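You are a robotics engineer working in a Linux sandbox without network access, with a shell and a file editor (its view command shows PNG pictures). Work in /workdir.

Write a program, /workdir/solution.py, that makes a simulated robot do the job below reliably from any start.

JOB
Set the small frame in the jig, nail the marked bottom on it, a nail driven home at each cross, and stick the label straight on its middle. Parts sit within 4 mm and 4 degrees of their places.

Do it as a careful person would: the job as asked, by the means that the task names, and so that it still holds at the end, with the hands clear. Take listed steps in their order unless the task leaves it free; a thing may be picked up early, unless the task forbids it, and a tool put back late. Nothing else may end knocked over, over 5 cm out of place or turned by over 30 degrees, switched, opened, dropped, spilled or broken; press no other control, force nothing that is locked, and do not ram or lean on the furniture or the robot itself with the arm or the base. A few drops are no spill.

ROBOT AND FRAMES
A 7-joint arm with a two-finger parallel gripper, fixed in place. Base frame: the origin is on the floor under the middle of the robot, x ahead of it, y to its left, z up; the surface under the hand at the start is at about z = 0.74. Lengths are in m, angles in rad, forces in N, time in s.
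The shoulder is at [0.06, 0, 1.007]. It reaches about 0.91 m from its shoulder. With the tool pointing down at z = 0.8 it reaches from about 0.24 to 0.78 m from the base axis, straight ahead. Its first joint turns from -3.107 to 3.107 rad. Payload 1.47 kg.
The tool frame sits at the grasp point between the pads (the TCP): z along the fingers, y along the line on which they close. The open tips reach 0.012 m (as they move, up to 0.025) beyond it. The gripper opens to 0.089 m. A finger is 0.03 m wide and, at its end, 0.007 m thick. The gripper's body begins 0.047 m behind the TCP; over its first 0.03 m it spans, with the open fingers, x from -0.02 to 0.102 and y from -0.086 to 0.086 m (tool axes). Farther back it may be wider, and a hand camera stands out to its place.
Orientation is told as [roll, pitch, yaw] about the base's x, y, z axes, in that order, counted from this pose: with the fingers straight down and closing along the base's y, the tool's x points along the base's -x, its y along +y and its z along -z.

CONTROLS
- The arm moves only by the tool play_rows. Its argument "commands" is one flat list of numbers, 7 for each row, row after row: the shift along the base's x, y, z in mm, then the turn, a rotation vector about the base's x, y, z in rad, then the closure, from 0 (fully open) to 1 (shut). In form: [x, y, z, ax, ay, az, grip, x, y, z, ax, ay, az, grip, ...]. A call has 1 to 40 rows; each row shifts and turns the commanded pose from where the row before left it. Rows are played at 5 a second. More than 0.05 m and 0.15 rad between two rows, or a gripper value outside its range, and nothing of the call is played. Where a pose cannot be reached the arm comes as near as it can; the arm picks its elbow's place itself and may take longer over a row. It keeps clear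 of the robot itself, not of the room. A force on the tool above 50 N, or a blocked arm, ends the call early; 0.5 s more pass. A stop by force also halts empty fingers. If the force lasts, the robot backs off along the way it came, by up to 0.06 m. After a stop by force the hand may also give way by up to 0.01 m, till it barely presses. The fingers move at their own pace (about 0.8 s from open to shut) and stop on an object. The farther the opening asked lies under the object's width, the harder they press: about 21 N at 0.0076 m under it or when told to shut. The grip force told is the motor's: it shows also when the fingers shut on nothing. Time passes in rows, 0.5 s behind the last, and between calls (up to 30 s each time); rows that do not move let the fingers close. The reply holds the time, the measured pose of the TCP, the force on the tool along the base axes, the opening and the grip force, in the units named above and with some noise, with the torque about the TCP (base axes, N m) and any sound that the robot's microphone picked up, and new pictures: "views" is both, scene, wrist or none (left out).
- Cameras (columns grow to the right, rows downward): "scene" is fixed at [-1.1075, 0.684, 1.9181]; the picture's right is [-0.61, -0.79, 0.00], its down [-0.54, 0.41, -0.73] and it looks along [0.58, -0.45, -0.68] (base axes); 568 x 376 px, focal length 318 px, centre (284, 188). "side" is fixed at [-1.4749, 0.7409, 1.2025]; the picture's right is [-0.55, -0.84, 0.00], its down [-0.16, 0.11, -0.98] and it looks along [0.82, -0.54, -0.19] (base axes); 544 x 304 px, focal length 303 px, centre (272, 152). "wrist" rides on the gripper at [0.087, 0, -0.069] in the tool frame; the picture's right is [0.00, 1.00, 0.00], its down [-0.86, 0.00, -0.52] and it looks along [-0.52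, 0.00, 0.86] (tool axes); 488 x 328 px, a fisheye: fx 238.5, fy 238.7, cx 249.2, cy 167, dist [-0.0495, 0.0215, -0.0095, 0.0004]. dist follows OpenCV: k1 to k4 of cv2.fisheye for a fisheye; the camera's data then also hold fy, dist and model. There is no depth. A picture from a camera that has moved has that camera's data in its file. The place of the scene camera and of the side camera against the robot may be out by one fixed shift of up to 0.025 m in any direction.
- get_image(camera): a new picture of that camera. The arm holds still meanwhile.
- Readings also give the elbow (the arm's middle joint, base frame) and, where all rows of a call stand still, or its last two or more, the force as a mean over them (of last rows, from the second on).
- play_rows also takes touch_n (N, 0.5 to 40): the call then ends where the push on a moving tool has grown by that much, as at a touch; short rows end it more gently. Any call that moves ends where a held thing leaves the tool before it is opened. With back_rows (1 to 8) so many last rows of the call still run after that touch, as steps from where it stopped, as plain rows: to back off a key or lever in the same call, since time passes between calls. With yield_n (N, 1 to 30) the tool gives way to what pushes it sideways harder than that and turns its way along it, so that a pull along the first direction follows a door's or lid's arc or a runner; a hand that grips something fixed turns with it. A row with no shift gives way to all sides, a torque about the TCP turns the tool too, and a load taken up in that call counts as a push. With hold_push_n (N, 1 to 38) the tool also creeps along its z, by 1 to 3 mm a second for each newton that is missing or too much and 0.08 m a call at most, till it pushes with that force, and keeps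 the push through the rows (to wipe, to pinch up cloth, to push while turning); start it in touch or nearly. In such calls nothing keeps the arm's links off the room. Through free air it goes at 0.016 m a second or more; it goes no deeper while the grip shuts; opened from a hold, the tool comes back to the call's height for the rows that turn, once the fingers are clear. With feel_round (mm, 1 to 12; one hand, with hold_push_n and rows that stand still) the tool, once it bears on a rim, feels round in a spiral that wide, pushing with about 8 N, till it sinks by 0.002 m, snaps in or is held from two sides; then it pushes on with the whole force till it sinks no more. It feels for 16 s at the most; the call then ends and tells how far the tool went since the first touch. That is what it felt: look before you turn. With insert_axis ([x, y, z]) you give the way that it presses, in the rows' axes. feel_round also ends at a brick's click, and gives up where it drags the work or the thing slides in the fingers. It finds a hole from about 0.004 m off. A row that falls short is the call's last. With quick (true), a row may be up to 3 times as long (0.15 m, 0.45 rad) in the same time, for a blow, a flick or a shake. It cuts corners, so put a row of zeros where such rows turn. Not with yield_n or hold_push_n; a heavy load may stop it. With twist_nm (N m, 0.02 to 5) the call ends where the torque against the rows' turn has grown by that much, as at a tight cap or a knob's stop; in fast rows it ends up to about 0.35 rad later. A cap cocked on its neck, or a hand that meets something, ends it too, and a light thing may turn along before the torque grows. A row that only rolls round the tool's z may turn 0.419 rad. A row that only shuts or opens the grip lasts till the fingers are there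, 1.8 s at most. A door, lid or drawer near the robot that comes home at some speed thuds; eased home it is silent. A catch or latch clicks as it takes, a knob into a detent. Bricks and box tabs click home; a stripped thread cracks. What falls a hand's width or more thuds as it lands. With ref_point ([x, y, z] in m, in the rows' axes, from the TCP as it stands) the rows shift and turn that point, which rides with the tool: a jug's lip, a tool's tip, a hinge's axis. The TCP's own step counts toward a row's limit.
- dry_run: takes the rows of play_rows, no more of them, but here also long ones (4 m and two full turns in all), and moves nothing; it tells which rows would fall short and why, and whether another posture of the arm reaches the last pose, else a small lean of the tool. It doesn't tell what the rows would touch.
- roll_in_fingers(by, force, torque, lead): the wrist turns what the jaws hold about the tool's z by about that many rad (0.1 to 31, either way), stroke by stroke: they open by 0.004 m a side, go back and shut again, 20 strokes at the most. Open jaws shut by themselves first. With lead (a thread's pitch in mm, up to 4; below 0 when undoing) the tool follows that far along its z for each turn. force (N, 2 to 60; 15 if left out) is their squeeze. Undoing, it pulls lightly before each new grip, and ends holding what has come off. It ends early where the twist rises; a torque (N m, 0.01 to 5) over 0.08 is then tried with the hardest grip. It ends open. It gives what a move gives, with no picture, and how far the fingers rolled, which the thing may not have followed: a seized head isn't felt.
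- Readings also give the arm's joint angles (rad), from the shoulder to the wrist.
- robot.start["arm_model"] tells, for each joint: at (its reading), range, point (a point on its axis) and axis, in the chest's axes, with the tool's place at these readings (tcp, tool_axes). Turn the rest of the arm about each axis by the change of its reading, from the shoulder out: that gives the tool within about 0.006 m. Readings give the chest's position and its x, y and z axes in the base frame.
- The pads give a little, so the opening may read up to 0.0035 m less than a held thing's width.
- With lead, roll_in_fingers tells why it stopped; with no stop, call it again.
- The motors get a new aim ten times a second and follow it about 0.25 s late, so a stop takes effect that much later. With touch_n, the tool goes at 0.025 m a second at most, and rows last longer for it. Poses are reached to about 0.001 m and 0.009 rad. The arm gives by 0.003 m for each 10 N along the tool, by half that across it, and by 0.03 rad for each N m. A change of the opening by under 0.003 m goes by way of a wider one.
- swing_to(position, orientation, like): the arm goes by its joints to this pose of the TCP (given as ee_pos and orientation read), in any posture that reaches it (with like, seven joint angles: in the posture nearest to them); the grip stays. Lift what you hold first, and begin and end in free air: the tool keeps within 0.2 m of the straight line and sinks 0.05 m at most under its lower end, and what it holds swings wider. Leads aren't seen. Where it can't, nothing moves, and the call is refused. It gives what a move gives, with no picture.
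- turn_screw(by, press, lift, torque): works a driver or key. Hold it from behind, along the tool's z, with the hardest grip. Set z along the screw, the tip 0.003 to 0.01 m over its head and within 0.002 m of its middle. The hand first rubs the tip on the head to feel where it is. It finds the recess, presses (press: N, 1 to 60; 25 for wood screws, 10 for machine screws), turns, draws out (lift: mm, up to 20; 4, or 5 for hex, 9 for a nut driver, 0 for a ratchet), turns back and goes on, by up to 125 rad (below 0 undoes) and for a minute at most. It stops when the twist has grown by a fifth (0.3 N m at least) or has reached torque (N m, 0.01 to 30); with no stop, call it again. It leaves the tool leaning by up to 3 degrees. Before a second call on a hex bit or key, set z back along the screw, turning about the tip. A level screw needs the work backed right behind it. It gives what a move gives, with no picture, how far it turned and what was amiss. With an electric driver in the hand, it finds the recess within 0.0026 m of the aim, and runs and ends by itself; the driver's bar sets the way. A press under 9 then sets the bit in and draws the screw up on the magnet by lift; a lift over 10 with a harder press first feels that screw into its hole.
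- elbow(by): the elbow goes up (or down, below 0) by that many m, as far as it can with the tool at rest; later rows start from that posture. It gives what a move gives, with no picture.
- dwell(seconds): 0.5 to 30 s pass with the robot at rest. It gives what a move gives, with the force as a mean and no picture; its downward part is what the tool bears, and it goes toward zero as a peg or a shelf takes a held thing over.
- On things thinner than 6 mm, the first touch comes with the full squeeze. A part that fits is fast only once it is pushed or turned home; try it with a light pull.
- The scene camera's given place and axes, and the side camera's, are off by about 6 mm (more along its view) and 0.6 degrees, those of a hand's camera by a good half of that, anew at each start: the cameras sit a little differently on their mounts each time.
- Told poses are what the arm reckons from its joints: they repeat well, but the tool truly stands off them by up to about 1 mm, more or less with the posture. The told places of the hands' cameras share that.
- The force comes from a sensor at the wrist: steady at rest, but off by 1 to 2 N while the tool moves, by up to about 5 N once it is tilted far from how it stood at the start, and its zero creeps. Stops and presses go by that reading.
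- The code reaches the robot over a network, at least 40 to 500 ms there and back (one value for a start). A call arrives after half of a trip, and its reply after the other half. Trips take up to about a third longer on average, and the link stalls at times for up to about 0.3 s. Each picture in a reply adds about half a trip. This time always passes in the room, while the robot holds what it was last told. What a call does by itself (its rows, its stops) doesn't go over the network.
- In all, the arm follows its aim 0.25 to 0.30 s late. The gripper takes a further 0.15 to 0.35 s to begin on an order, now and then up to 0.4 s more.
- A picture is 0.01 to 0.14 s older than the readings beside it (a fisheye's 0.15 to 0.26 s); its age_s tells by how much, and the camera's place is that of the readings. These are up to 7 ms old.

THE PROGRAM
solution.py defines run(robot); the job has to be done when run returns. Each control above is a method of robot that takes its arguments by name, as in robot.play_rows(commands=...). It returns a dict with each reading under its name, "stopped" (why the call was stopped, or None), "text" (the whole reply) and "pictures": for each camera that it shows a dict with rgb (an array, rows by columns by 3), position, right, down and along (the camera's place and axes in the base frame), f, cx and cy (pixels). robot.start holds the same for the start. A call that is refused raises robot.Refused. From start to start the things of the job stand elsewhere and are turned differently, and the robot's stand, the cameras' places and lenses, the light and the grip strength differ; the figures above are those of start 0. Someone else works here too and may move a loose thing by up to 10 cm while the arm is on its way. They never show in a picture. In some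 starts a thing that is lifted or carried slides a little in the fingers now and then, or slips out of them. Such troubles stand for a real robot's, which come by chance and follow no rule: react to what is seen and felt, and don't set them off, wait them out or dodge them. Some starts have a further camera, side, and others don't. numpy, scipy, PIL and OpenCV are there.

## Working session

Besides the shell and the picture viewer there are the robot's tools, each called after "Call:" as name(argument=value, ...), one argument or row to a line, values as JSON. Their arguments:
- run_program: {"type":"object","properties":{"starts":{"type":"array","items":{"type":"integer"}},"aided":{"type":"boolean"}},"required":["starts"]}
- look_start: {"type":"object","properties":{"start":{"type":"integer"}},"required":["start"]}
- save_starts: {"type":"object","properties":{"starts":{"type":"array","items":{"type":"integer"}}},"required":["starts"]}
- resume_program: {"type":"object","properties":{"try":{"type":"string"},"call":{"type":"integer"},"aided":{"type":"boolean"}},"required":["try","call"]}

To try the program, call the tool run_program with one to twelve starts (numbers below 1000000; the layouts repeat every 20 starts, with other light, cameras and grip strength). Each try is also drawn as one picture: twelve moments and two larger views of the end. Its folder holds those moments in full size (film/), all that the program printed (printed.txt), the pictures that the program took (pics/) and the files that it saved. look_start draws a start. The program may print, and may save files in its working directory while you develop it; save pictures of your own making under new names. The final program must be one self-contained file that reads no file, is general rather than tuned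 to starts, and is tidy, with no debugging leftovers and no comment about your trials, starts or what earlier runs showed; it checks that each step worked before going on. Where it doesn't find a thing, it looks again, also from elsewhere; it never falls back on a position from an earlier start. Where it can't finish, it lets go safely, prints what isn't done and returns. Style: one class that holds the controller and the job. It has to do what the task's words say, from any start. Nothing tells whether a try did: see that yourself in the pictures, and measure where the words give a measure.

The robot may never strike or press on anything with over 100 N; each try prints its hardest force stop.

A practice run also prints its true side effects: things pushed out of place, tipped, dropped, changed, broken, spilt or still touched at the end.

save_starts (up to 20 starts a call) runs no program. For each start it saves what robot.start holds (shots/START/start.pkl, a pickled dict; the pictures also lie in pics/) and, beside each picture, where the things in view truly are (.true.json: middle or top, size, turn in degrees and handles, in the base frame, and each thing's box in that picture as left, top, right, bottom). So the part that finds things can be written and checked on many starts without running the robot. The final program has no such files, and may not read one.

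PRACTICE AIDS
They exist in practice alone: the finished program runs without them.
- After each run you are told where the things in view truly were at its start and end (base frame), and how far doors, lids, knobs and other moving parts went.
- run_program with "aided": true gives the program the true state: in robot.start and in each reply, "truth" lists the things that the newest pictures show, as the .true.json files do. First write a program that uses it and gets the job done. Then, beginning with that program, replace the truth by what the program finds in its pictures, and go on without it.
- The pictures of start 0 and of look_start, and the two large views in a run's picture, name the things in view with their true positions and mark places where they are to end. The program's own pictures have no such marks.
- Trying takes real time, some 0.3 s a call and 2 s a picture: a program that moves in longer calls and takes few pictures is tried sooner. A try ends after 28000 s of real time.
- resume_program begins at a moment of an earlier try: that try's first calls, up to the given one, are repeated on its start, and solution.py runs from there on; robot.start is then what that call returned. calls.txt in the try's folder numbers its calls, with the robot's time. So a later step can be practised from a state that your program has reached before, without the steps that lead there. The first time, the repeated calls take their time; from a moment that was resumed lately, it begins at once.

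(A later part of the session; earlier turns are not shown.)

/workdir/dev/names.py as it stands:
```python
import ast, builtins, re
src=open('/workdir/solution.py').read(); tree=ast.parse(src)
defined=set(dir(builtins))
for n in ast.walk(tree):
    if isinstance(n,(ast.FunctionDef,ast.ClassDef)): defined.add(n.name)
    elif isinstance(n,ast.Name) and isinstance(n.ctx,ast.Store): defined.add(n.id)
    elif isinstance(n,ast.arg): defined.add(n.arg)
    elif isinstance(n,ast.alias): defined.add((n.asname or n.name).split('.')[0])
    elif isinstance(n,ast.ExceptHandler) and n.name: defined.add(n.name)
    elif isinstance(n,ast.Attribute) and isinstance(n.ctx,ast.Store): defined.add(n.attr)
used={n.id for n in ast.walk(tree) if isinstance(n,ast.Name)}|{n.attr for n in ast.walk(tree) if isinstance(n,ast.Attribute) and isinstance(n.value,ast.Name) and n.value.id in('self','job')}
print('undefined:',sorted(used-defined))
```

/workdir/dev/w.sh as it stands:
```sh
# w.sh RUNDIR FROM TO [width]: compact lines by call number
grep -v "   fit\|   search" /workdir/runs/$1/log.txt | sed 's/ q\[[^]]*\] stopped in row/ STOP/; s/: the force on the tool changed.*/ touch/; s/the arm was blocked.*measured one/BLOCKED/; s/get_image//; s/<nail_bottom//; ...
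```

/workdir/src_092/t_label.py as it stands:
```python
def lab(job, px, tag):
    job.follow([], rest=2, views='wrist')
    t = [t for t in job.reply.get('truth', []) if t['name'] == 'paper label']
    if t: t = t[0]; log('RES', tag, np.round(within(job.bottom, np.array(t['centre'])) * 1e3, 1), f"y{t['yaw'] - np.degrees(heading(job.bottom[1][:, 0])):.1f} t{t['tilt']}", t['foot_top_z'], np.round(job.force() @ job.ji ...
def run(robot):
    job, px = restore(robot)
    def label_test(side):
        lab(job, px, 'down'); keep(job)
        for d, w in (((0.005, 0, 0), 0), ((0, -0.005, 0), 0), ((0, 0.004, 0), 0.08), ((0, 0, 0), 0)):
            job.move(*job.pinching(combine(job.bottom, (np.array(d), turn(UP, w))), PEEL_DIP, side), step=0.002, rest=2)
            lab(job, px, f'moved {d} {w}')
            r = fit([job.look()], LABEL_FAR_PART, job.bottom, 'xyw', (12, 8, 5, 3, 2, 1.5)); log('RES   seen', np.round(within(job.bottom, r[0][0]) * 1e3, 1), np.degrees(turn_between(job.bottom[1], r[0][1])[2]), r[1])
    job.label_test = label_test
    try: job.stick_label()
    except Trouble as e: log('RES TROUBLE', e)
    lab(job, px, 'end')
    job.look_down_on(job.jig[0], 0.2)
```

Call:
run_program(
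  starts=[1001,1003,1006,11,260,1000,1005,1010,1012,1013,1014,1015],
  aided=true,
)

```text
start 1001: the program ran to its end; ended at 317 s after 184 calls; force stops 0; side effects: nj label is still touched; nj bottom is still touched; picture: runs/094_start1001/film.png
truly, at the start (base frame, m): small frame middle [0.13, 0.555, 0.763], turned 138.0 degrees; marked bottom middle [0.26, 0.713, 0.788], turned -45.0 degrees; paper label middle [0.773, 0.341, 0.816], turned -23.0 degrees; peen hammer middle [0.542, 0.134, 0.788], turned -45.0 degrees
truly, at the end (base frame, m): small frame middle [0.431, 0.459, 0.775], turned 135.0 degrees; marked bottom middle [0.442, 0.468, 0.839], turned -45.0 degrees; paper label middle [0.45, 0.475, 0.845], turned -45.0 degrees; peen hammer middle [0.542, 0.134, 0.788], turned -45.0 degrees; leaflet middle [0.522, 0.746, 0.873], turned -53.0 degrees; label feeder middle [0.793, 0.389, 0.777], turned -23.0 degrees

start 1003: the program ran to its end; ended at 433 s after 224 calls; force stops 0; side effects: none; picture: runs/094_start1003/film.png
truly, at the start (base frame, m): small frame middle [0.139, 0.549, 0.763], turned 133.0 degrees; marked bottom middle [0.26, 0.642, 0.788], turned -45.0 degrees; paper label middle [0.736, 0.224, 0.816], turned -37.0 degrees; peen hammer middle [0.542, 0.063, 0.788], turned -45.0 degrees; label feeder middle [0.768, 0.266, 0.777], turned -37.0 degrees
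truly, at the end (base frame, m): small frame middle [0.43, 0.388, 0.775], turned 135.0 degrees; marked bottom middle [0.425, 0.384, 0.801], turned -45.0 degrees; paper label middle [0.425, 0.383, 0.804], turned -45.0 degrees; leaflet middle [0.558, 0.621, 0.873], turned -47.0 degrees; peen hammer middle [0.542, 0.063, 0.788], turned -45.0 degrees; label feeder middle [0.768, 0.266, 0.777], turned -38.0 degrees

start 1006: the program ran to its end; ended at 371 s after 226 calls; force stops 0; side effects: none; picture: runs/094_start1006/film.png
truly, at the start (base frame, m): small frame middle [0.12, 0.494, 0.763], turned -46.0 degrees; marked bottom middle [0.225, 0.607, 0.788], turned -45.0 degrees; paper label middle [0.693, 0.254, 0.816], turned -40.0 degrees; leaflet middle [0.558, 0.565, 0.873], turned -44.0 degrees
truly, at the end (base frame, m): small frame middle [0.395, 0.353, 0.775], turned -45.0 degrees; marked bottom middle [0.39, 0.348, 0.801], turned -46.0 degrees; paper label middle [0.392, 0.348, 0.804], turned -46.0 degrees; leaflet middle [0.558, 0.565, 0.873], turned -44.0 degrees; peen hammer middle [0.506, 0.028, 0.788], turned -45.0 degrees; label feeder middle [0.727, 0.294, 0.777], turned -40.0 degrees

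start 11: the program ran to its end; ended at 174 s after 84 calls; force stops 0; side effects: none; picture: runs/094_start11/film.png
truly, at the start (base frame, m): small frame middle [0.352, 0.428, 0.763], turned 68.0 degrees; marked bottom middle [0.538, 0.42, 0.788], turned -90.0 degrees; paper label middle [0.599, -0.175, 0.816], turned -117.0 degrees; peen hammer middle [0.328, -0.188, 0.788], turned -90.0 degrees; label feeder middle [0.646, -0.199, 0.777], turned -117.0 degrees
truly, at the end (base frame, m): small frame middle [0.405, 0.298, 0.794], turned 84.0 degrees; marked bottom middle [0.538, 0.42, 0.788], turned -90.0 degrees; paper label middle [0.599, -0.175, 0.816], turned -117.0 degrees; leaflet middle [0.741, 0.219, 0.873], turned -85.0 degrees; peen hammer middle [0.328, -0.188, 0.788], turned -90.0 degrees

start 260: the program ran to its end; ended at 348 s after 224 calls; force stops 0; side effects: none; picture: runs/094_start260/film.png
truly, at the start (base frame, m): small frame middle [0.034, 0.636, 0.763], turned -62.0 degrees; marked bottom middle [0.154, 0.748, 0.788], turned -45.0 degrees; paper label middle [0.655, 0.373, 0.816], turned -27.0 degrees; peen hammer middle [0.436, 0.17, 0.788], turned -45.0 degrees
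truly, at the end (base frame, m): small frame middle [0.324, 0.495, 0.775], turned -45.0 degrees; marked bottom middle [0.323, 0.495, 0.801], turned -45.0 degrees; paper label middle [0.324, 0.494, 0.804], turned -45.0 degrees; peen hammer middle [0.436, 0.17, 0.788], turned -45.0 degrees; leaflet middle [0.48, 0.782, 0.873], turned -48.0 degrees; label feeder middle [0.679, 0.42, 0.777], turned -27.0 degrees

start 1000: the program ran to its end; ended at 410 s after 227 calls; force stops 0; side effects: none; picture: runs/094_start1000/film.png
truly, at the start (base frame, m): small frame middle [0.034, 0.636, 0.763], turned -62.0 degrees; marked bottom middle [0.154, 0.748, 0.788], turned -45.0 degrees; paper label middle [0.655, 0.373, 0.816], turned -27.0 degrees; peen hammer middle [0.436, 0.17, 0.788], turned -45.0 degrees
truly, at the end (base frame, m): small frame middle [0.324, 0.495, 0.775], turned -45.0 degrees; marked bottom middle [0.32, 0.49, 0.801], turned -46.0 degrees; paper label middle [0.321, 0.49, 0.804], turned -46.0 degrees; peen hammer middle [0.436, 0.17, 0.788], turned -45.0 degrees; leaflet middle [0.48, 0.782, 0.873], turned -48.0 degrees; label feeder middle [0.679, 0.42, 0.777], turned -27.0 degrees

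start 1005: the program ran to its end; ended at 341 s after 168 calls; force stops 0; side effects: nj label is still touched; nj bottom is still touched; picture: runs/094_start1005/film.png
truly, at the start (base frame, m): small frame middle [0.042, 0.583, 0.763], turned 126.0 degrees; marked bottom middle [0.19, 0.713, 0.788], turned -45.0 degrees; paper label middle [0.673, 0.287, 0.816], turned -31.0 degrees; peen hammer middle [0.471, 0.134, 0.788], turned -45.0 degrees
truly, at the end (base frame, m): small frame middle [0.359, 0.459, 0.775], turned 135.0 degrees; marked bottom middle [0.37, 0.469, 0.838], turned -45.0 degrees; paper label middle [0.378, 0.476, 0.844], turned -45.0 degrees; leaflet middle [0.568, 0.667, 0.873], turned -46.0 degrees; peen hammer middle [0.471, 0.134, 0.788], turned -45.0 degrees; label feeder middle [0.7, 0.332, 0.777], turned -31.0 degrees

start 1010: the program ran to its end; ended at 379 s after 235 calls; force stops 0; side effects: none; picture: runs/094_start1010/film.png
truly, at the start (base frame, m): small frame middle [0.067, 0.519, 0.763], turned -46.0 degrees; marked bottom middle [0.19, 0.642, 0.788], turned -45.0 degrees; paper label middle [0.668, 0.294, 0.816], turned -50.0 degrees; peen hammer middle [0.471, 0.063, 0.788], turned -45.0 degrees
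truly, at the end (base frame, m): small frame middle [0.36, 0.388, 0.775], turned -45.0 degrees; marked bottom middle [0.359, 0.388, 0.801], turned -45.0 degrees; paper label middle [0.358, 0.388, 0.804], turned -44.0 degrees; peen hammer middle [0.471, 0.063, 0.788], turned -45.0 degrees; leaflet middle [0.563, 0.608, 0.873], turned -46.0 degrees; label feeder middle [0.707, 0.328, 0.777], turned -50.0 degrees

start 1012: the program ran to its end; ended at 356 s after 228 calls; force stops 0; side effects: none; picture: runs/094_start1012/film.png
truly, at the start (base frame, m): small frame middle [0.187, 0.601, 0.763], turned 165.0 degrees; marked bottom middle [0.296, 0.748, 0.788], turned -45.0 degrees; paper label middle [0.751, 0.422, 0.816], turned -72.0 degrees; peen hammer middle [0.577, 0.17, 0.788], turned -45.0 degrees
truly, at the end (base frame, m): small frame middle [0.466, 0.494, 0.775], turned 135.0 degrees; marked bottom middle [0.466, 0.493, 0.801], turned -44.0 degrees; paper label middle [0.465, 0.494, 0.804], turned -44.0 degrees; peen hammer middle [0.577, 0.17, 0.788], turned -45.0 degrees; leaflet middle [0.567, 0.747, 0.873], turned -50.0 degrees; label feeder middle [0.801, 0.438, 0.777], turned -72.0 degrees

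start 1013: the program ran to its end; ended at 372 s after 175 calls; force stops 0; side effects: nj label is still touched; nj bottom is still touched; picture: runs/094_start1013/film.png
truly, at the start (base frame, m): small frame middle [0.034, 0.695, 0.763], turned 149.0 degrees; marked bottom middle [0.225, 0.748, 0.788], turned -45.0 degrees; paper label middle [0.673, 0.339, 0.816], turned -54.0 degrees
truly, at the end (base frame, m): small frame middle [0.395, 0.494, 0.775], turned 135.0 degrees; marked bottom middle [0.405, 0.506, 0.84], turned -45.0 degrees; paper label middle [0.412, 0.514, 0.845], turned -44.0 degrees; leaflet middle [0.562, 0.718, 0.873], turned -54.0 degrees; peen hammer middle [0.506, 0.17, 0.788], turned -45.0 degrees; label feeder middle [0.715, 0.37, 0.777], turned -54.0 degrees

start 1014: the program ran to its end; ended at 405 s after 226 calls; force stops 0; side effects: none; picture: runs/094_start1014/film.png
truly, at the start (base frame, m): small frame middle [0.127, 0.574, 0.763], turned -37.0 degrees; marked bottom middle [0.296, 0.677, 0.788], turned -45.0 degrees; paper label middle [0.791, 0.317, 0.816], turned -55.0 degrees; peen hammer middle [0.577, 0.099, 0.788], turned -45.0 degrees
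truly, at the end (base frame, m): small frame middle [0.466, 0.424, 0.775], turned -45.0 degrees; marked bottom middle [0.467, 0.424, 0.801], turned -45.0 degrees; paper label middle [0.466, 0.425, 0.804], turned -45.0 degrees; leaflet middle [0.594, 0.634, 0.873], turned -45.0 degrees; peen hammer middle [0.577, 0.099, 0.788], turned -45.0 degrees

start 1015: the program ran to its end; ended at 412 s after 234 calls; force stops 0; side effects: none; picture: runs/094_start1015/film.png
truly, at the start (base frame, m): small frame middle [0.437, 0.548, 0.763], turned -110.0 degrees; marked bottom middle [0.638, 0.47, 0.788], turned -90.0 degrees; paper label middle [0.646, -0.115, 0.816], turned -103.0 degrees; peen hammer middle [0.428, -0.138, 0.788], turned -90.0 degrees
truly, at the end (base frame, m): small frame middle [0.579, 0.171, 0.775], turned -90.0 degrees; marked bottom middle [0.574, 0.171, 0.801], turned -89.0 degrees; paper label middle [0.574, 0.173, 0.804], turned -89.0 degrees; peen hammer middle [0.428, -0.138, 0.788], turned -90.0 degrees; leaflet middle [0.843, 0.294, 0.873], turned -99.0 degrees; label feeder middle [0.698, -0.126, 0.777], turned -103.0 degrees
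```

```bash
cd /workdir/runs; for d in 094_*; do echo "== $d"; grep "RES" $d/log.txt | sed 's/RES //; s/marked bottom/b/g; s/paper label/L/g; s/| b [^|]*//' | grep -v "parts\|peel_\|lay_label\|press_label" | tr '\n' ';' | cut -c1-520; echo; done; sed -n '/^38 /,$p' 094_start11/log.txt | sed 's/ q\[[^]]*\] stopped in row/ STOP/; s/: the force on the tool changed.*/ touch/; s/| label[^|]*//; s/| hammer[^|]*//; s/| bottom[^|]*//' | grep -v "   fit" | cut -c1-100 | head -24; tail -22 094_start11/log.txt | grep "fit\|sear\|RES" | cut -c1-100 | tail -12
```

```text
== 094_start1000
above slack 0 | L (1.5,24.1,841.0) y-0 t42;folded F[ 0.5126 -0.9424  3.5   ] | L (1.5,5.7,813.0) y-0 t0;pulled False F[ 0.206   0.2467 -0.87  ] | L (1.4,4.3,816.0) y-0 t2;above slack 0.002 | L (1.5,24.1,844.0) y-0 t37;folded F[-0.9964  3.9    -2.66  ] | L (1.5,7.1,814.0) y-0 t0;pulled True F[-0.0571 14.8213 -7.01  ] | L (1.5,7.1,814.0) y-0 t0;opened | L (0.7,5.0,812.0) y-1 t0;off | L (1.4,-7.0,804.0) y-1 t0;  label [0.6659 0.5008] [61.6554 71.249 ] 89.43273162841797;DONE label 227 409.4;

== 094_start1001
above slack 0 | L (1.6,26.6,842.0) y0 t37;folded F[ 0.2357 -0.9257  3.95  ] | L (0.9,7.5,813.0) y0 t0;pulled False F[-0.0008  0.3394 -0.51  ] | L (1.6,5.4,815.0) y0 t2;TROUBLE Trouble('the arm does not reach where it has to go');

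== 094_start1003
above slack 0.0015 | L (-0.4,24.9,842.0) y1 t43;folded F[-0.3465 -0.0355  1.98  ] | L (0.3,5.8,813.0) y0 t0;pulled False F[ 0.2334 -0.0353 -1.3   ] | L (1.0,5.1,816.0) y0 t2;above slack 0.002 | L (0.3,24.2,845.0) y0 t37;folded F[-0.7303  4.8292 -2.59  ] | L (0.3,7.2,814.0) y0 t0;pulled True F[-1.0248 15.9378 -9.64  ] | L (0.3,7.2,814.0) y0 t0;opened | L (0.3,4.4,812.0) y0 t0;off | L (-0.4,-7.6,804.0) y0 t0;  label [ 1. -8.] [71. 61.] -0.0;TROUBLE Trouble('the label does not sit straight on the middle');

== 094_start1005
above slack -0.0015 | L (1.1,23.6,840.0) y1 t44;folded F[-0.2069 -1.0815  4.27  ] | L (1.1,8.0,813.0) y-0 t0;pulled False F[-0.198  -0.0279 -1.33  ] | L (1.8,5.9,815.0) y-0 t1;TROUBLE Trouble('the arm does not reach where it has to go');

== 094_start1006
above slack 0.0015 | L (1.1,26.2,840.0) y-0 t42;folded F[-0.432  -1.3835  4.4   ] | L (1.1,7.8,813.0) y-0 t0;pulled False F[-0.0845  0.057  -0.91  ] | L (1.8,5.7,815.0) y-0 t1;above slack 0.002 | L (1.9,25.5,843.0) y-0 t37;folded F[ 0.1605  5.9389 -2.3   ] | L (1.8,8.5,813.0) y-0 t0;pulled True F[  1.2578  12.4948 -10.15  ] | L (1.8,8.5,814.0) y-0 t0;opened | L (1.8,5.7,812.0) y-0 t0;off | L (1.8,-7.0,804.0) y-1 t0;  label [1.25 1.25] [61.5 71.5] 90.0;DONE label 226 370.5;

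== 094_start1010
above slack 0.0015 | L (-2.9,25.6,844.0) y1 t41;folded F[ 0.3534 -0.0297  0.17  ] | L (-1.5,5.8,814.0) y1 t2;pulled False F[ 0.5386  0.2949 -1.15  ] | L (-1.5,4.4,817.0) y1 t6;above slack 0.002 | L (-1.5,25.6,842.0) y0 t44;folded F[-0.0293 -0.2686  0.24  ] | L (-1.5,5.8,814.0) y1 t1;pulled False F[-0.1069 -0.2046 -0.95  ] | L (-0.8,3.7,817.0) y1 t3;above slack 0.004 | L (-1.5,31.3,848.0) y1 t24;folded F[-0.544   0.1223  0.14  ] | L (-2.2,6.5,814.0) y0 t1;pulled False F[-0.6569  0.1935 -0.47  ] | L (-1.5,4.4,818.0) 

== 094_start1012
above slack 0 | L (-1.6,25.3,842.0) y1 t43;folded F[ 0.1982 -0.7725  2.34  ] | L (-1.6,7.0,813.0) y0 t0;pulled False F[-0.0494  0.0075 -0.8   ] | L (-0.9,4.8,816.0) y0 t3;above slack 0.002 | L (-2.3,27.5,847.0) y1 t36;folded F[ 0.8219 16.1861 -4.72  ] | L (-0.2,14.0,816.0) y1 t2;pulled True F[ 0.6072 15.092  -6.47  ] | L (-0.2,12.6,816.0) y1 t2;opened | L (-0.2,9.8,815.0) y1 t2;off | L (-0.9,-0.8,804.0) y0 t0;  label [-1.25  0.25] [60.5 70.5] 90.0;DONE label 228 355.5;

== 094_start1013
above slack -0.0015 | L (-0.7,25.5,841.0) y1 t38;folded F[ 0.4376 -0.7641  3.94  ] | L (-0.7,8.6,813.0) y1 t0;pulled False F[ 0.1556  0.0705 -1.11  ] | L (-1.4,6.4,815.0) y1 t1;TROUBLE Trouble('the arm does not reach where it has to go');

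== 094_start1014
above slack 0 | L (-1.6,26.2,842.0) y-0 t41;folded F[-0.0356 -1.0819  2.81  ] | L (-2.3,7.1,813.0) y-0 t0;pulled False F[ 0.1909 -0.0213 -0.96  ] | L (-1.6,5.0,816.0) y-0 t2;above slack 0.002 | L (-1.6,24.8,844.0) y-0 t37;folded F[ 0.4538  4.9638 -1.55  ] | L (-1.6,7.8,813.0) y-0 t0;pulled True F[ 0.2285  8.6549 -6.18  ] | L (-1.6,7.8,814.0) y-0 t0;opened | L (-2.3,5.7,812.0) y-0 t0;off | L (-1.6,2.2,804.0) y-0 t0;  label [-1.5134  0.672 ] [71.5015 61.4454] 0.5405101776123047;DONE label 226 404.8;

== 094_start1015
above slack 0.0015 | L (-2.2,24.5,842.0) y0 t45;folded F[ 0.15 -0.26  0.89] | L (-2.2,6.5,813.0) y0 t0;pulled False F[-0.06 -0.19 -1.1 ] | L (-2.2,4.5,817.0) y0 t4;above slack 0.002 | L (-2.2,29.5,847.0) y0 t26;folded F[0.02 0.06 1.5 ] | L (-2.2,5.5,814.0) y0 t0;pulled False F[ 0.44 -0.51  0.  ] | L (-1.2,3.5,817.0) y0 t4;above slack 0.004 | L (-2.2,24.5,845.0) y0 t38;folded F[-3.8094  8.1503 -6.08  ] | L (-3.2,7.5,814.0) y0 t0;pulled True F[ -3.7287  19.8303 -10.02  ] | L (-3.2,6.5,813.0) y0 t0;opened | L (-3.2,4.

== 094_start11
TROUBLE Trouble('the frame was not found');

== 094_start260
above slack -0.0015 | L (1.1,15.2,837.0) y-1 t68;folded F[ 0.5669 -1.0491  2.56  ] | L (1.8,6.0,813.0) y-1 t0;pulled False F[ 0.0859 -0.1266 -1.04  ] | L (0.4,4.6,816.0) y-1 t3;above slack 0.002 | L (0.4,24.4,844.0) y-0 t37;folded F[0.2471 2.7315 1.88  ] | L (1.1,8.1,815.0) y-0 t1;pulled True F[-1.4037  7.5834 -7.43  ] | L (1.1,6.7,815.0) y-0 t1;opened | L (1.1,3.9,813.0) y-0 t0;off | L (1.1,-0.3,804.0) y-0 t0;  label [ 1.5  -0.25] [60.5 71. ] 90.0;DONE label 224 347.8;

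38 take_frame<set_frame t71 T(-180.3,-123.6,871.3) F(0.7,0.4,0.4) w0.0 g23 STOP 16: the held thing l
39 set_frame t72 T(-181.5,-124.5,871.1) F(0.1,-0.1,0.2) w30.1 g0
40 set_frame t74 T(-181.5,-124.5,871.1) F(0.1,-0.1,0.2) w30.1 g0
41 set_frame t75 T(-182.0,-125.2,941.3) F(-0.8,-0.1,0.2) w30.1 g0
42 set_frame t76 T(-181.8,-125.1,941.1) F(-0.1,0.0,0.1) w0.0 g23
43 set_frame t77 T(-181.8,-125.1,941.1) F(-0.2,-0.1,0.2) w0.0 g23
44 locate<set_frame t82 T(-200.6,-132.3,930.7) F(-0.3,0.1,0.2) w0.0 g23
45 locate<set_frame get_image  | frame(-266.9,-100.3,763.0) y180 t0 
46 locate<set_frame t85 T(-117.2,-59.7,932.1) F(0.1,0.2,0.1) w0.0 g23
47 locate<set_frame get_image  | frame(-266.9,-100.3,763.0) y180 t0 
   search frame (-267.1,-99.8,785.6) y-0.3 t0.0
48 take_frame<set_frame t87 T(-117.2,-59.6,932.1) F(-0.0,0.1,0.1) w34.0 g0
49 take_frame<set_frame t88 T(-117.3,-59.6,932.1) F(-0.1,0.0,0.1) w34.0 g0
50 take_frame<set_frame t94 T(-266.0,-155.2,833.0) F(-0.1,0.2,-0.1) w34.0 g0
51 still_lies<take_frame get_image  | frame(-266.9,-100.3,763.0) y180 t0 
52 take_frame<set_frame t98 T(-266.1,-154.8,784.2) F(0.1,-0.0,0.1) w34.0 g0
53 take_frame<set_frame t99 T(-266.1,-154.8,784.2) F(0.1,0.1,0.1) w12.1 g28
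54 take_frame<set_frame t100 T(-266.1,-154.8,784.2) F(0.2,0.1,0.2) w12.1 g28
55 take_frame<set_frame t104 T(-90.9,-93.9,871.0) F(0.8,0.7,-0.2) w0.0 g22 STOP 15: the held thing l
56 set_frame t105 T(-92.7,-94.3,870.7) F(-0.0,-0.1,0.1) w30.1 g0
57 set_frame t106 T(-92.7,-94.3,870.7) F(-0.0,0.0,0.1) w30.1 g0
58 set_frame t107 T(-92.8,-94.7,941.6) F(-0.2,-0.0,0.1) w30.1 g0
59 set_frame t109 T(-92.8,-94.7,941.3) F(-0.0,-0.2,-0.1) w0.0 g23
60 set_frame t110 T(-92.8,-94.7,941.3) F(0.1,-0.1,-0.1) w0.0 g23
   fit frame (-177.3,-75.0,830.8) y-6.0 t33.0 share 0.38 
   fit frame (-171.0,-71.3,831.7) y-6.0 t17.9 share 0.27 
   fit frame (-175.1,-71.2,840.3) y-6.0 t2.0 share 0.37 
   fit frame (-175.2,-69.7,836.9) y-5.0 t9.0 share 0.27 
   fit frame (-176.8,-67.7,839.3) y-5.9 t10.5 share 0.38 
   fit frame (-178.6,-72.4,839.1) y-4.9 t11.5 share 0.34 
   fit frame (-184.7,-73.9,873.4) y-5.1 t22.7 share 0.31 
   fit frame (-176.3,-70.9,870.2) y-6.0 t22.1 share 0.26 
   fit frame (-180.5,-74.6,860.1) y-5.9 t27.9 share 0.27 
   fit frame (-188.2,-69.6,869.4) y-5.9 t34.8 share 0.25 
   search frame None
RES TROUBLE Trouble('the frame was not found')
```

```bash
cd /workdir; ls src; wc -l src/*.py; cat build.sh; cat src/a_head.py
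```

```text
a_head.py
b_geom.py
c_motion.py
d_parts.py
e_nails.py
f_label.py
proxy.py
t_all.py
t_collect.py
t_drop.py
t_dry.py
t_ham.py
t_label.py
t_ladder.py
t_ladder0.py
t_lean.py
t_nails.py
t_parts.py
t_rec.py
t_rec0.py
t_seam.py
t_seam0.py
t_slip.py
t_stand.py
t_survey.py
t_x.py
z_run.py
   87 src/a_head.py
  255 src/b_geom.py
  252 src/c_motion.py
  166 src/d_parts.py
  302 src/e_nails.py
  107 src/f_label.py
  112 src/proxy.py
    8 src/t_all.py
   17 src/t_collect.py
   22 src/t_drop.py
   19 src/t_dry.py
   24 src/t_ham.py
   22 src/t_label.py
   19 src/t_ladder.py
   18 src/t_ladder0.py
   36 src/t_lean.py
   15 src/t_nails.py
    7 src/t_parts.py
   44 src/t_rec.py
   43 src/t_rec0.py
   41 src/t_seam.py
   40 src/t_seam0.py
   24 src/t_slip.py
   19 src/t_stand.py
    8 src/t_survey.py
    7 src/t_x.py
   27 src/z_run.py
 1741 total
# usage: build.sh [test file]
cd /workdir/src
if [ -z "$1" ]; then cat [a-h]_*.py z_run.py > ../solution.py; else cat [a-h]_*.py proxy.py $1 > ../solution.py; fi
python3 -m py_compile ../solution.py
python3 /workdir/dev/names.py
"""Nails the bottom of a small tray onto its frame in a jig, and labels it.

Lengths are in m, angles in rad, forces in N. A pose is a pair (position, axes), with the axes
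as the columns of a matrix. A part's x runs along its long side and its y away from the robot.
"""
from types import SimpleNamespace

import cv2
import numpy as np
from scipy.optimize import least_squares
from scipy.spatial.transform import Rotation

UP = np.array([0.0, 0.0, 1.0])
TOOL_DOWN = np.diag([-1.0, 1.0, -1.0])
FULL_OPENING = 0.0888
FINGERTIP = 0.0252                          # how far nearly shut fingers reach beyond the TCP
JOINT_STIFFNESS = np.array([1500, 1500, 1000, 1000, 1000, 800, 800])    # N m for each rad
TOOL_GIVE = np.array([0.00015, 0.00015, 0.0003])                        # m for each N, in its axes
PALM = 0.0475                               # how far the gripper's body lies behind the TCP
CAMERA_PLACE = np.array([0.087, 0.0, -0.069])
CAMERA_AXES = np.array([[0.0, 1.0, 0.0], [-0.856, 0.0, -0.517], [-0.517, 0.0, 0.856]]).T
WIDE_REACHES = (12, 8, 5, 3, 2, 1.5)        # pixels within which edges are sought, round by round
WARM, BRIGHT, PALE = np.array([[1.0, 0.0, -1.0], [1 / 3, 1 / 3, 1 / 3], [1.0, 1 / 3, -1 / 3]])


def rim_marks(x, y, band):
    """Pairs of rectangles (x0, x1, y0, y1), just inside and just outside each side of a part."""
    ends = [((s * (x - band), s * x, -y, y), (s * x, s * (x + band), -y, y)) for s in (1, -1)]
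    sides = [((-x, x, s * (y - band), s * y), (-x, x, s * y, s * (y + band))) for s in (1, -1)]
    return ends + sides


POCKET = (0.1065, 0.062)                    # half the room between the jig's stops
STOP_HEIGHT = 0.0497
CROSSES = [(x, y) for x in (-0.082, 0.0, 0.082) for y in (0.0545, -0.0545)]
HOLES = [(x, y) for y in (0.02, -0.02) for x in (-0.042, 0.0, 0.042)]
NAIL_LENGTH = 0.0256
NAIL_RADIUS = 0.0012
HOLE_DEPTH = 0.009
NAIL_LEAN = -0.01
NAIL_FRICTION = 0.49
START_FORCE = 16.5
NAIL_SHEAR = 0.31
DRIVE_FORCE = 47
PEEL_DIP = 1.15
NAIL_SLANT = 0.3                            # between a held nail and the fingers

# Each part: its boxes (x0, x1, y0, y1, z0, z1) about the middle of its top, the height of that
# top over the bench, and marks: the first rectangle of each pair has more of its colour.
JIG = SimpleNamespace(
    name="jig", pitch=0.002, height=0.012, colour=WARM, contrast=0.08, marks=rim_marks(0.14, 0.095, 0.02),
    boxes=[(-0.14, 0.14, -0.0964, 0.0937, -0.012, 0),
           (-0.085, 0.085, 0.062, 0.082, 0, 0.0497), (-0.085, 0.085, -0.082, -0.062, 0, 0.0148),
           (0.1065, 0.1265, -0.0292, 0.0499, 0, 0.0497),
           (-0.1265, -0.1065, -0.0292, 0.0499, 0, 0.0497)])
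FRAME = SimpleNamespace(
    name="frame", pitch=0.002, height=0.046, colour=PALE, contrast=0.12,
    marks=rim_marks(0.1055, 0.061, 0.012)
    + [(wall, (-0.06, 0.06, -0.02, 0.02)) for wall, _ in rim_marks(0.1055, 0.061, 0.012)],
    boxes=[(-0.1055, 0.1055, 0.049, 0.061, -0.046, 0), (-0.1055, 0.1055, -0.061, -0.049, -0.046, 0),
           (0.0935, 0.1055, -0.049, 0.049, -0.046, 0), (-0.1055, -0.0935, -0.049, 0.049, -0.046, 0)])
BOTTOM = SimpleNamespace(
    name="bottom", pitch=0.002, height=0.051, colour=PALE, contrast=0.15,
    marks=rim_marks(0.105, 0.0605, 0.012)
    + [((-0.06, 0.06, -0.02, 0.02), beside) for _, beside in rim_marks(0.105, 0.0605, 0.012)],
    boxes=[(-0.105, 0.105, -0.0605, 0.0605, -0.006, 0)])
BLOCK = SimpleNamespace(
    name="nail block", pitch=0.002, height=0.030, colour=PALE, contrast=0.15,
    marks=rim_marks(0.06, 0.035, 0.016), boxes=[(-0.06, 0.06, -0.035, 0.035, -0.030, 0)])
LABEL = SimpleNamespace(
    name="label", pitch=0.002, height=0.0758, colour=BRIGHT, contrast=0.3,
    marks=rim_marks(0.035, 0.03, 0.012)
    + [((-0.03, 0.03, -0.025, 0.025), (-0.05, 0.05, 0.04, 0.1))],
    boxes=[(-0.035, 0.035, -0.03, 0.03, 0, 0)])
HAMMER = SimpleNamespace(
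    name="hammer", pitch=0.002, height=0.048, colour=(WARM + PALE) / 2, contrast=0.1,
    marks=[((0.014, 0.13, -0.006, 0.006), (0.02, 0.13, 0.016 * s, 0.03 * s)) for s in (1, -1)]
    + [(beside, (-0.01, 0.01, -0.008, 0.008))
       for beside in ((0.012, 0.03, -0.006, 0.006), (-0.04, -0.014, -0.008, 0.008))],
    boxes=[(-0.0115, 0.0115, -0.0115, 0.0115, -0.048, 0.012), (0, 0, -0.0115, 0.0115, 0.048, 0.048),
           (0.0115, 0.15, -0.0095, 0.0095, 0, 0)])
NAIL_MARKS = ([((x, x + 0.007, -0.00075, 0.00075), (x, x + 0.007, 0.002 * s, 0.004 * s))
               for x in (-0.0105, -0.0035, 0.0035) for s in (1, -1)]
              + [((0.004 * s, 0.012 * s, -0.002, 0.002), (0.014 * s, 0.02 * s, -0.002, 0.002))
                 for s in (1, -1)])
NAIL_ON_PALE = SimpleNamespace(pitch=0.0005, colour=-PALE, contrast=0.12, marks=NAIL_MARKS)
NAIL_ON_DARK = SimpleNamespace(pitch=0.0005, colour=-WARM, contrast=0.03, marks=NAIL_MARKS)
```

```bash
cd /workdir; cat src/f_label.py src/z_run.py; cat src/t_label.py
```

```text
    # The label

    def stick_label(self):
        self.stand_upright(self.outward(self.aim[0]))
        self.fingers(0)
        position, axes = self.locate(BOTTOM, self.jig[0], 0.013)
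        self.bottom = (np.r_[position[:2], self.bottom[0][2]], turn(UP, heading(axes[:, 0])))
        label = None
        for _ in range(4):
            label = self.find_label(label)
            side = self.peel_label(label)
            if side is not None:
                self.lay_label(side)
                self.press_label()
                return self.check_label()
        raise Trouble("the label does not come off the feeder")

    def find_label(self, last):
        self.stand_upright(self.outward(self.aim[0]))
        self.fingers(0)
        rough = last or self.spot(self.overview, LABEL, self.jig[0], 0.55)
        position, axes = self.locate(LABEL, rough and rough[0])
        return np.r_[position[:2], self.bench + LABEL.height], turn(UP, heading(axes[:, 0]))

    @staticmethod
    def pinching(label, dip, side, fold=0.0, gap=0.007):
        """The tool's pose with the label's near third between the fingertips.

        The rest of the label is folded up about its far edge by this angle.
        """
        axes = pointing_along(heading(label[1][:, 1]), dip, side)
        crease = at(label, 0, 0.03 - 0.04 * np.cos(fold), 0.04 * np.sin(fold) - 0.0005)
        return crease - (FINGERTIP + gap) * axes[:, 2], axes

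    def peel_label(self, label):
        """Bends up the label's free end and pulls steadily. Returns the camera's side, or None."""
        away = label[1][:, 1]
        side = -1 if np.sin(heading(away) - self.outward(label[0])) > 0 else 1
        self.fingers(0.026)
        position, axes = self.pinching(label, PEEL_DIP, side)
        self.travel(position - 0.03 * away + 0.05 * UP, axes, height=0.18)
        self.unloaded = self.force()
        if not self.still_lies(LABEL, label):
            return None
        position, axes = self.pinching(label, 0.55, side)
        self.move(position - 0.03 * away + 0.04 * UP, axes, step=0.02)
        self.settle(position - 0.03 * away)
        if self.move(position, step=0.005, touch_n=3):
            self.settle(position)
            self.fingers(0)
        if self.holds_label():
            self.follow([self.pinching(label, dip, side) for dip in np.linspace(0.7, PEEL_DIP, 4)],
                        step=0.005, rest=3)
            start, axes = self.tool()
            for _ in range(80):
                if not self.holds_label() or np.linalg.norm(self.tool()[0] - start) > 0.006:
                    break
                missing = 6.8 - self.push() @ axes[:, 2]
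                self.shift(-axes[:, 2] * np.clip(missing / 3500, -0.0008, 0.0008), rest=4)
            else:
                self.fingers(0.026)
        if not self.holds_label():
            self.fingers(0.026)
        self.shift(0.04 * UP - 0.03 * away, step=0.01, rest=2)
        return side if self.holds_label() else None

    def holds_label(self):
        return 0.00015 < self.opening() < 0.001

    def lay_label(self, side):
        """Sets the label's far edge on the bottom, lets the rest down, and draws the fingers off."""
        target = self.bottom
        position, axes = self.pinching(target, PEEL_DIP, side, PEEL_DIP, 0.0088)
        self.travel(position + 0.01 * UP, axes, height=0.185)
        self.settle(position + 0.006 * UP)
        if not self.holds_label():
            raise Trouble("the label fell from the fingers")
        self.follow([self.pinching(target, PEEL_DIP, side, fold, 0.0088) for fold in np.linspace(PEEL_DIP, 0, 6)],
                    step=0.003, rest=3)
        self.fingers(0.01)
        self.shift(-0.025 * axes[:, 2], step=0.002)

    def press_label(self):
        """Presses each part of the label down with the fingertips."""
        self.travel(at(self.bottom, z=FINGERTIP + 0.012), self.upright(), height=0.1)
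        self.fingers(0)
        self.unloaded = self.force()
        for x in (0, 0.024, -0.024):
            for y in (0.02, 0, -0.02):
                above = at(self.bottom, x, y, FINGERTIP + 0.005)
                self.move(above, step=0.01, rest=1)
                self.bear(14 * UP, -0.005 * UP)
                self.rest(2)
                self.move(above, self.upright(), step=0.005)

    def check_label(self):
        across = self.bottom[1][:, 0]
        views = [self.look_down_on(self.bottom[0] + side * across, 0.22) for side in (0.04, -0.04)]
        warmth = top_view(views, fit(views, BOTTOM, self.bottom)[0], 0.05, 0.0005)[0] @ WARM
        paper = warmth < (np.median(warmth[:, :10]) + np.median(warmth[80:120, 80:120])) / 2
        outlines, _ = cv2.findContours(paper.astype(np.uint8), cv2.RETR_EXTERNAL, cv2.CHAIN_APPROX_NONE)
        middle, size, angle = cv2.minAreaRect(max(outlines, key=cv2.contourArea))
        log('RES   label', (np.array(middle) - 100) / 2, np.array(size) / 2, angle)
        if (np.linalg.norm(np.subtract(middle, 100)) * 0.0005 > 0.004 or abs((angle + 45) % 90 - 45) > 4
                or abs(np.prod(size) * 0.0005 ** 2 - 0.07 * 0.06) > 0.0005):
            raise Trouble("the label does not sit straight on the middle")

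    # The job

    def let_go(self):
        """Sets down what the fingers hold, and takes the hand up."""
        self.aim = self.tool()
        if self.opening() > 0.002 and self.reply["finger_force"] > 10:
            self.touch(-0.2 * UP, 3, 0.004)
        self.fingers(min(self.opening() + 0.02, FULL_OPENING))
        self.shift(0.1 * UP, step=0.02)

    def run(self):
        steps = [("find the jig", self.find_jig), ("set the frame in the jig", self.set_frame),
                 ("lay the bottom on it", self.lay_bottom), ("nail the bottom on", self.nail_bottom),
                 ("stick the label on", self.stick_label)]
        for done, (_, step) in enumerate(steps):
            try:
                step()
            except (Trouble, self.robot.Refused) as reason:
                self.let_go()
                print(f"Stopped: {reason}. Not done: {', '.join(name for name, _ in steps[done:])}.")
                return
        print("The tray is nailed and labelled.")


def run(robot):
    TrayJob(robot).run()
def run(robot):
    job, px = start(robot); capped(job, px, 700); spy_label(job, px)
    slack0 = [0, 0.0015, -0.0015][int(abs(robot.start['ee_pos'][1]) * 1e4) % 3]
    def lay_label(side):
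        self = job; target = self.bottom; away = target[1][:, 1]
        def path(slack):
            return [(p + away * slack * fold / PEEL_DIP, a) for fold in np.linspace(PEEL_DIP, 0, 6) for p, a in [self.pinching(target, PEEL_DIP, side, fold, 0.0088)]]
        position, axes = path(slack0)[0]
        self.travel(position + 0.01 * UP, axes, height=0.185)
        for slack in (slack0, 0.002, 0.004):
            self.settle(path(slack)[0][0] + 0.006 * UP); lab(job, px, f'above slack {slack}'); self.unloaded = self.force()
            self.follow(path(slack), step=0.003, rest=3); lab(job, px, f'folded F{self.push() @ target[1]}')
            stuck = self.touch(-0.005 * axes[:, 2], 2 + max(0, -self.push() @ axes[:, 2]), 0.0005); lab(job, px, f'pulled {stuck} F{self.push() @ target[1]}')
            if stuck: break
            self.follow(path(slack)[::-1][1:], step=0.005)
        self.fingers(0.01); lab(job, px, 'opened')
        self.shift(-0.025 * axes[:, 2], step=0.002); lab(job, px, 'off')
    job.lay_label = lay_label
    try:
        job.find_jig(); job.set_frame(); job.lay_bottom(); keep(job); log('RES parts', px.n, job.reply['time_s'])
        job.stick_label(); log('RES DONE label', px.n, job.reply['time_s'])
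    except (Trouble, TimeUp) as e: log('RES TROUBLE', repr(e))
```

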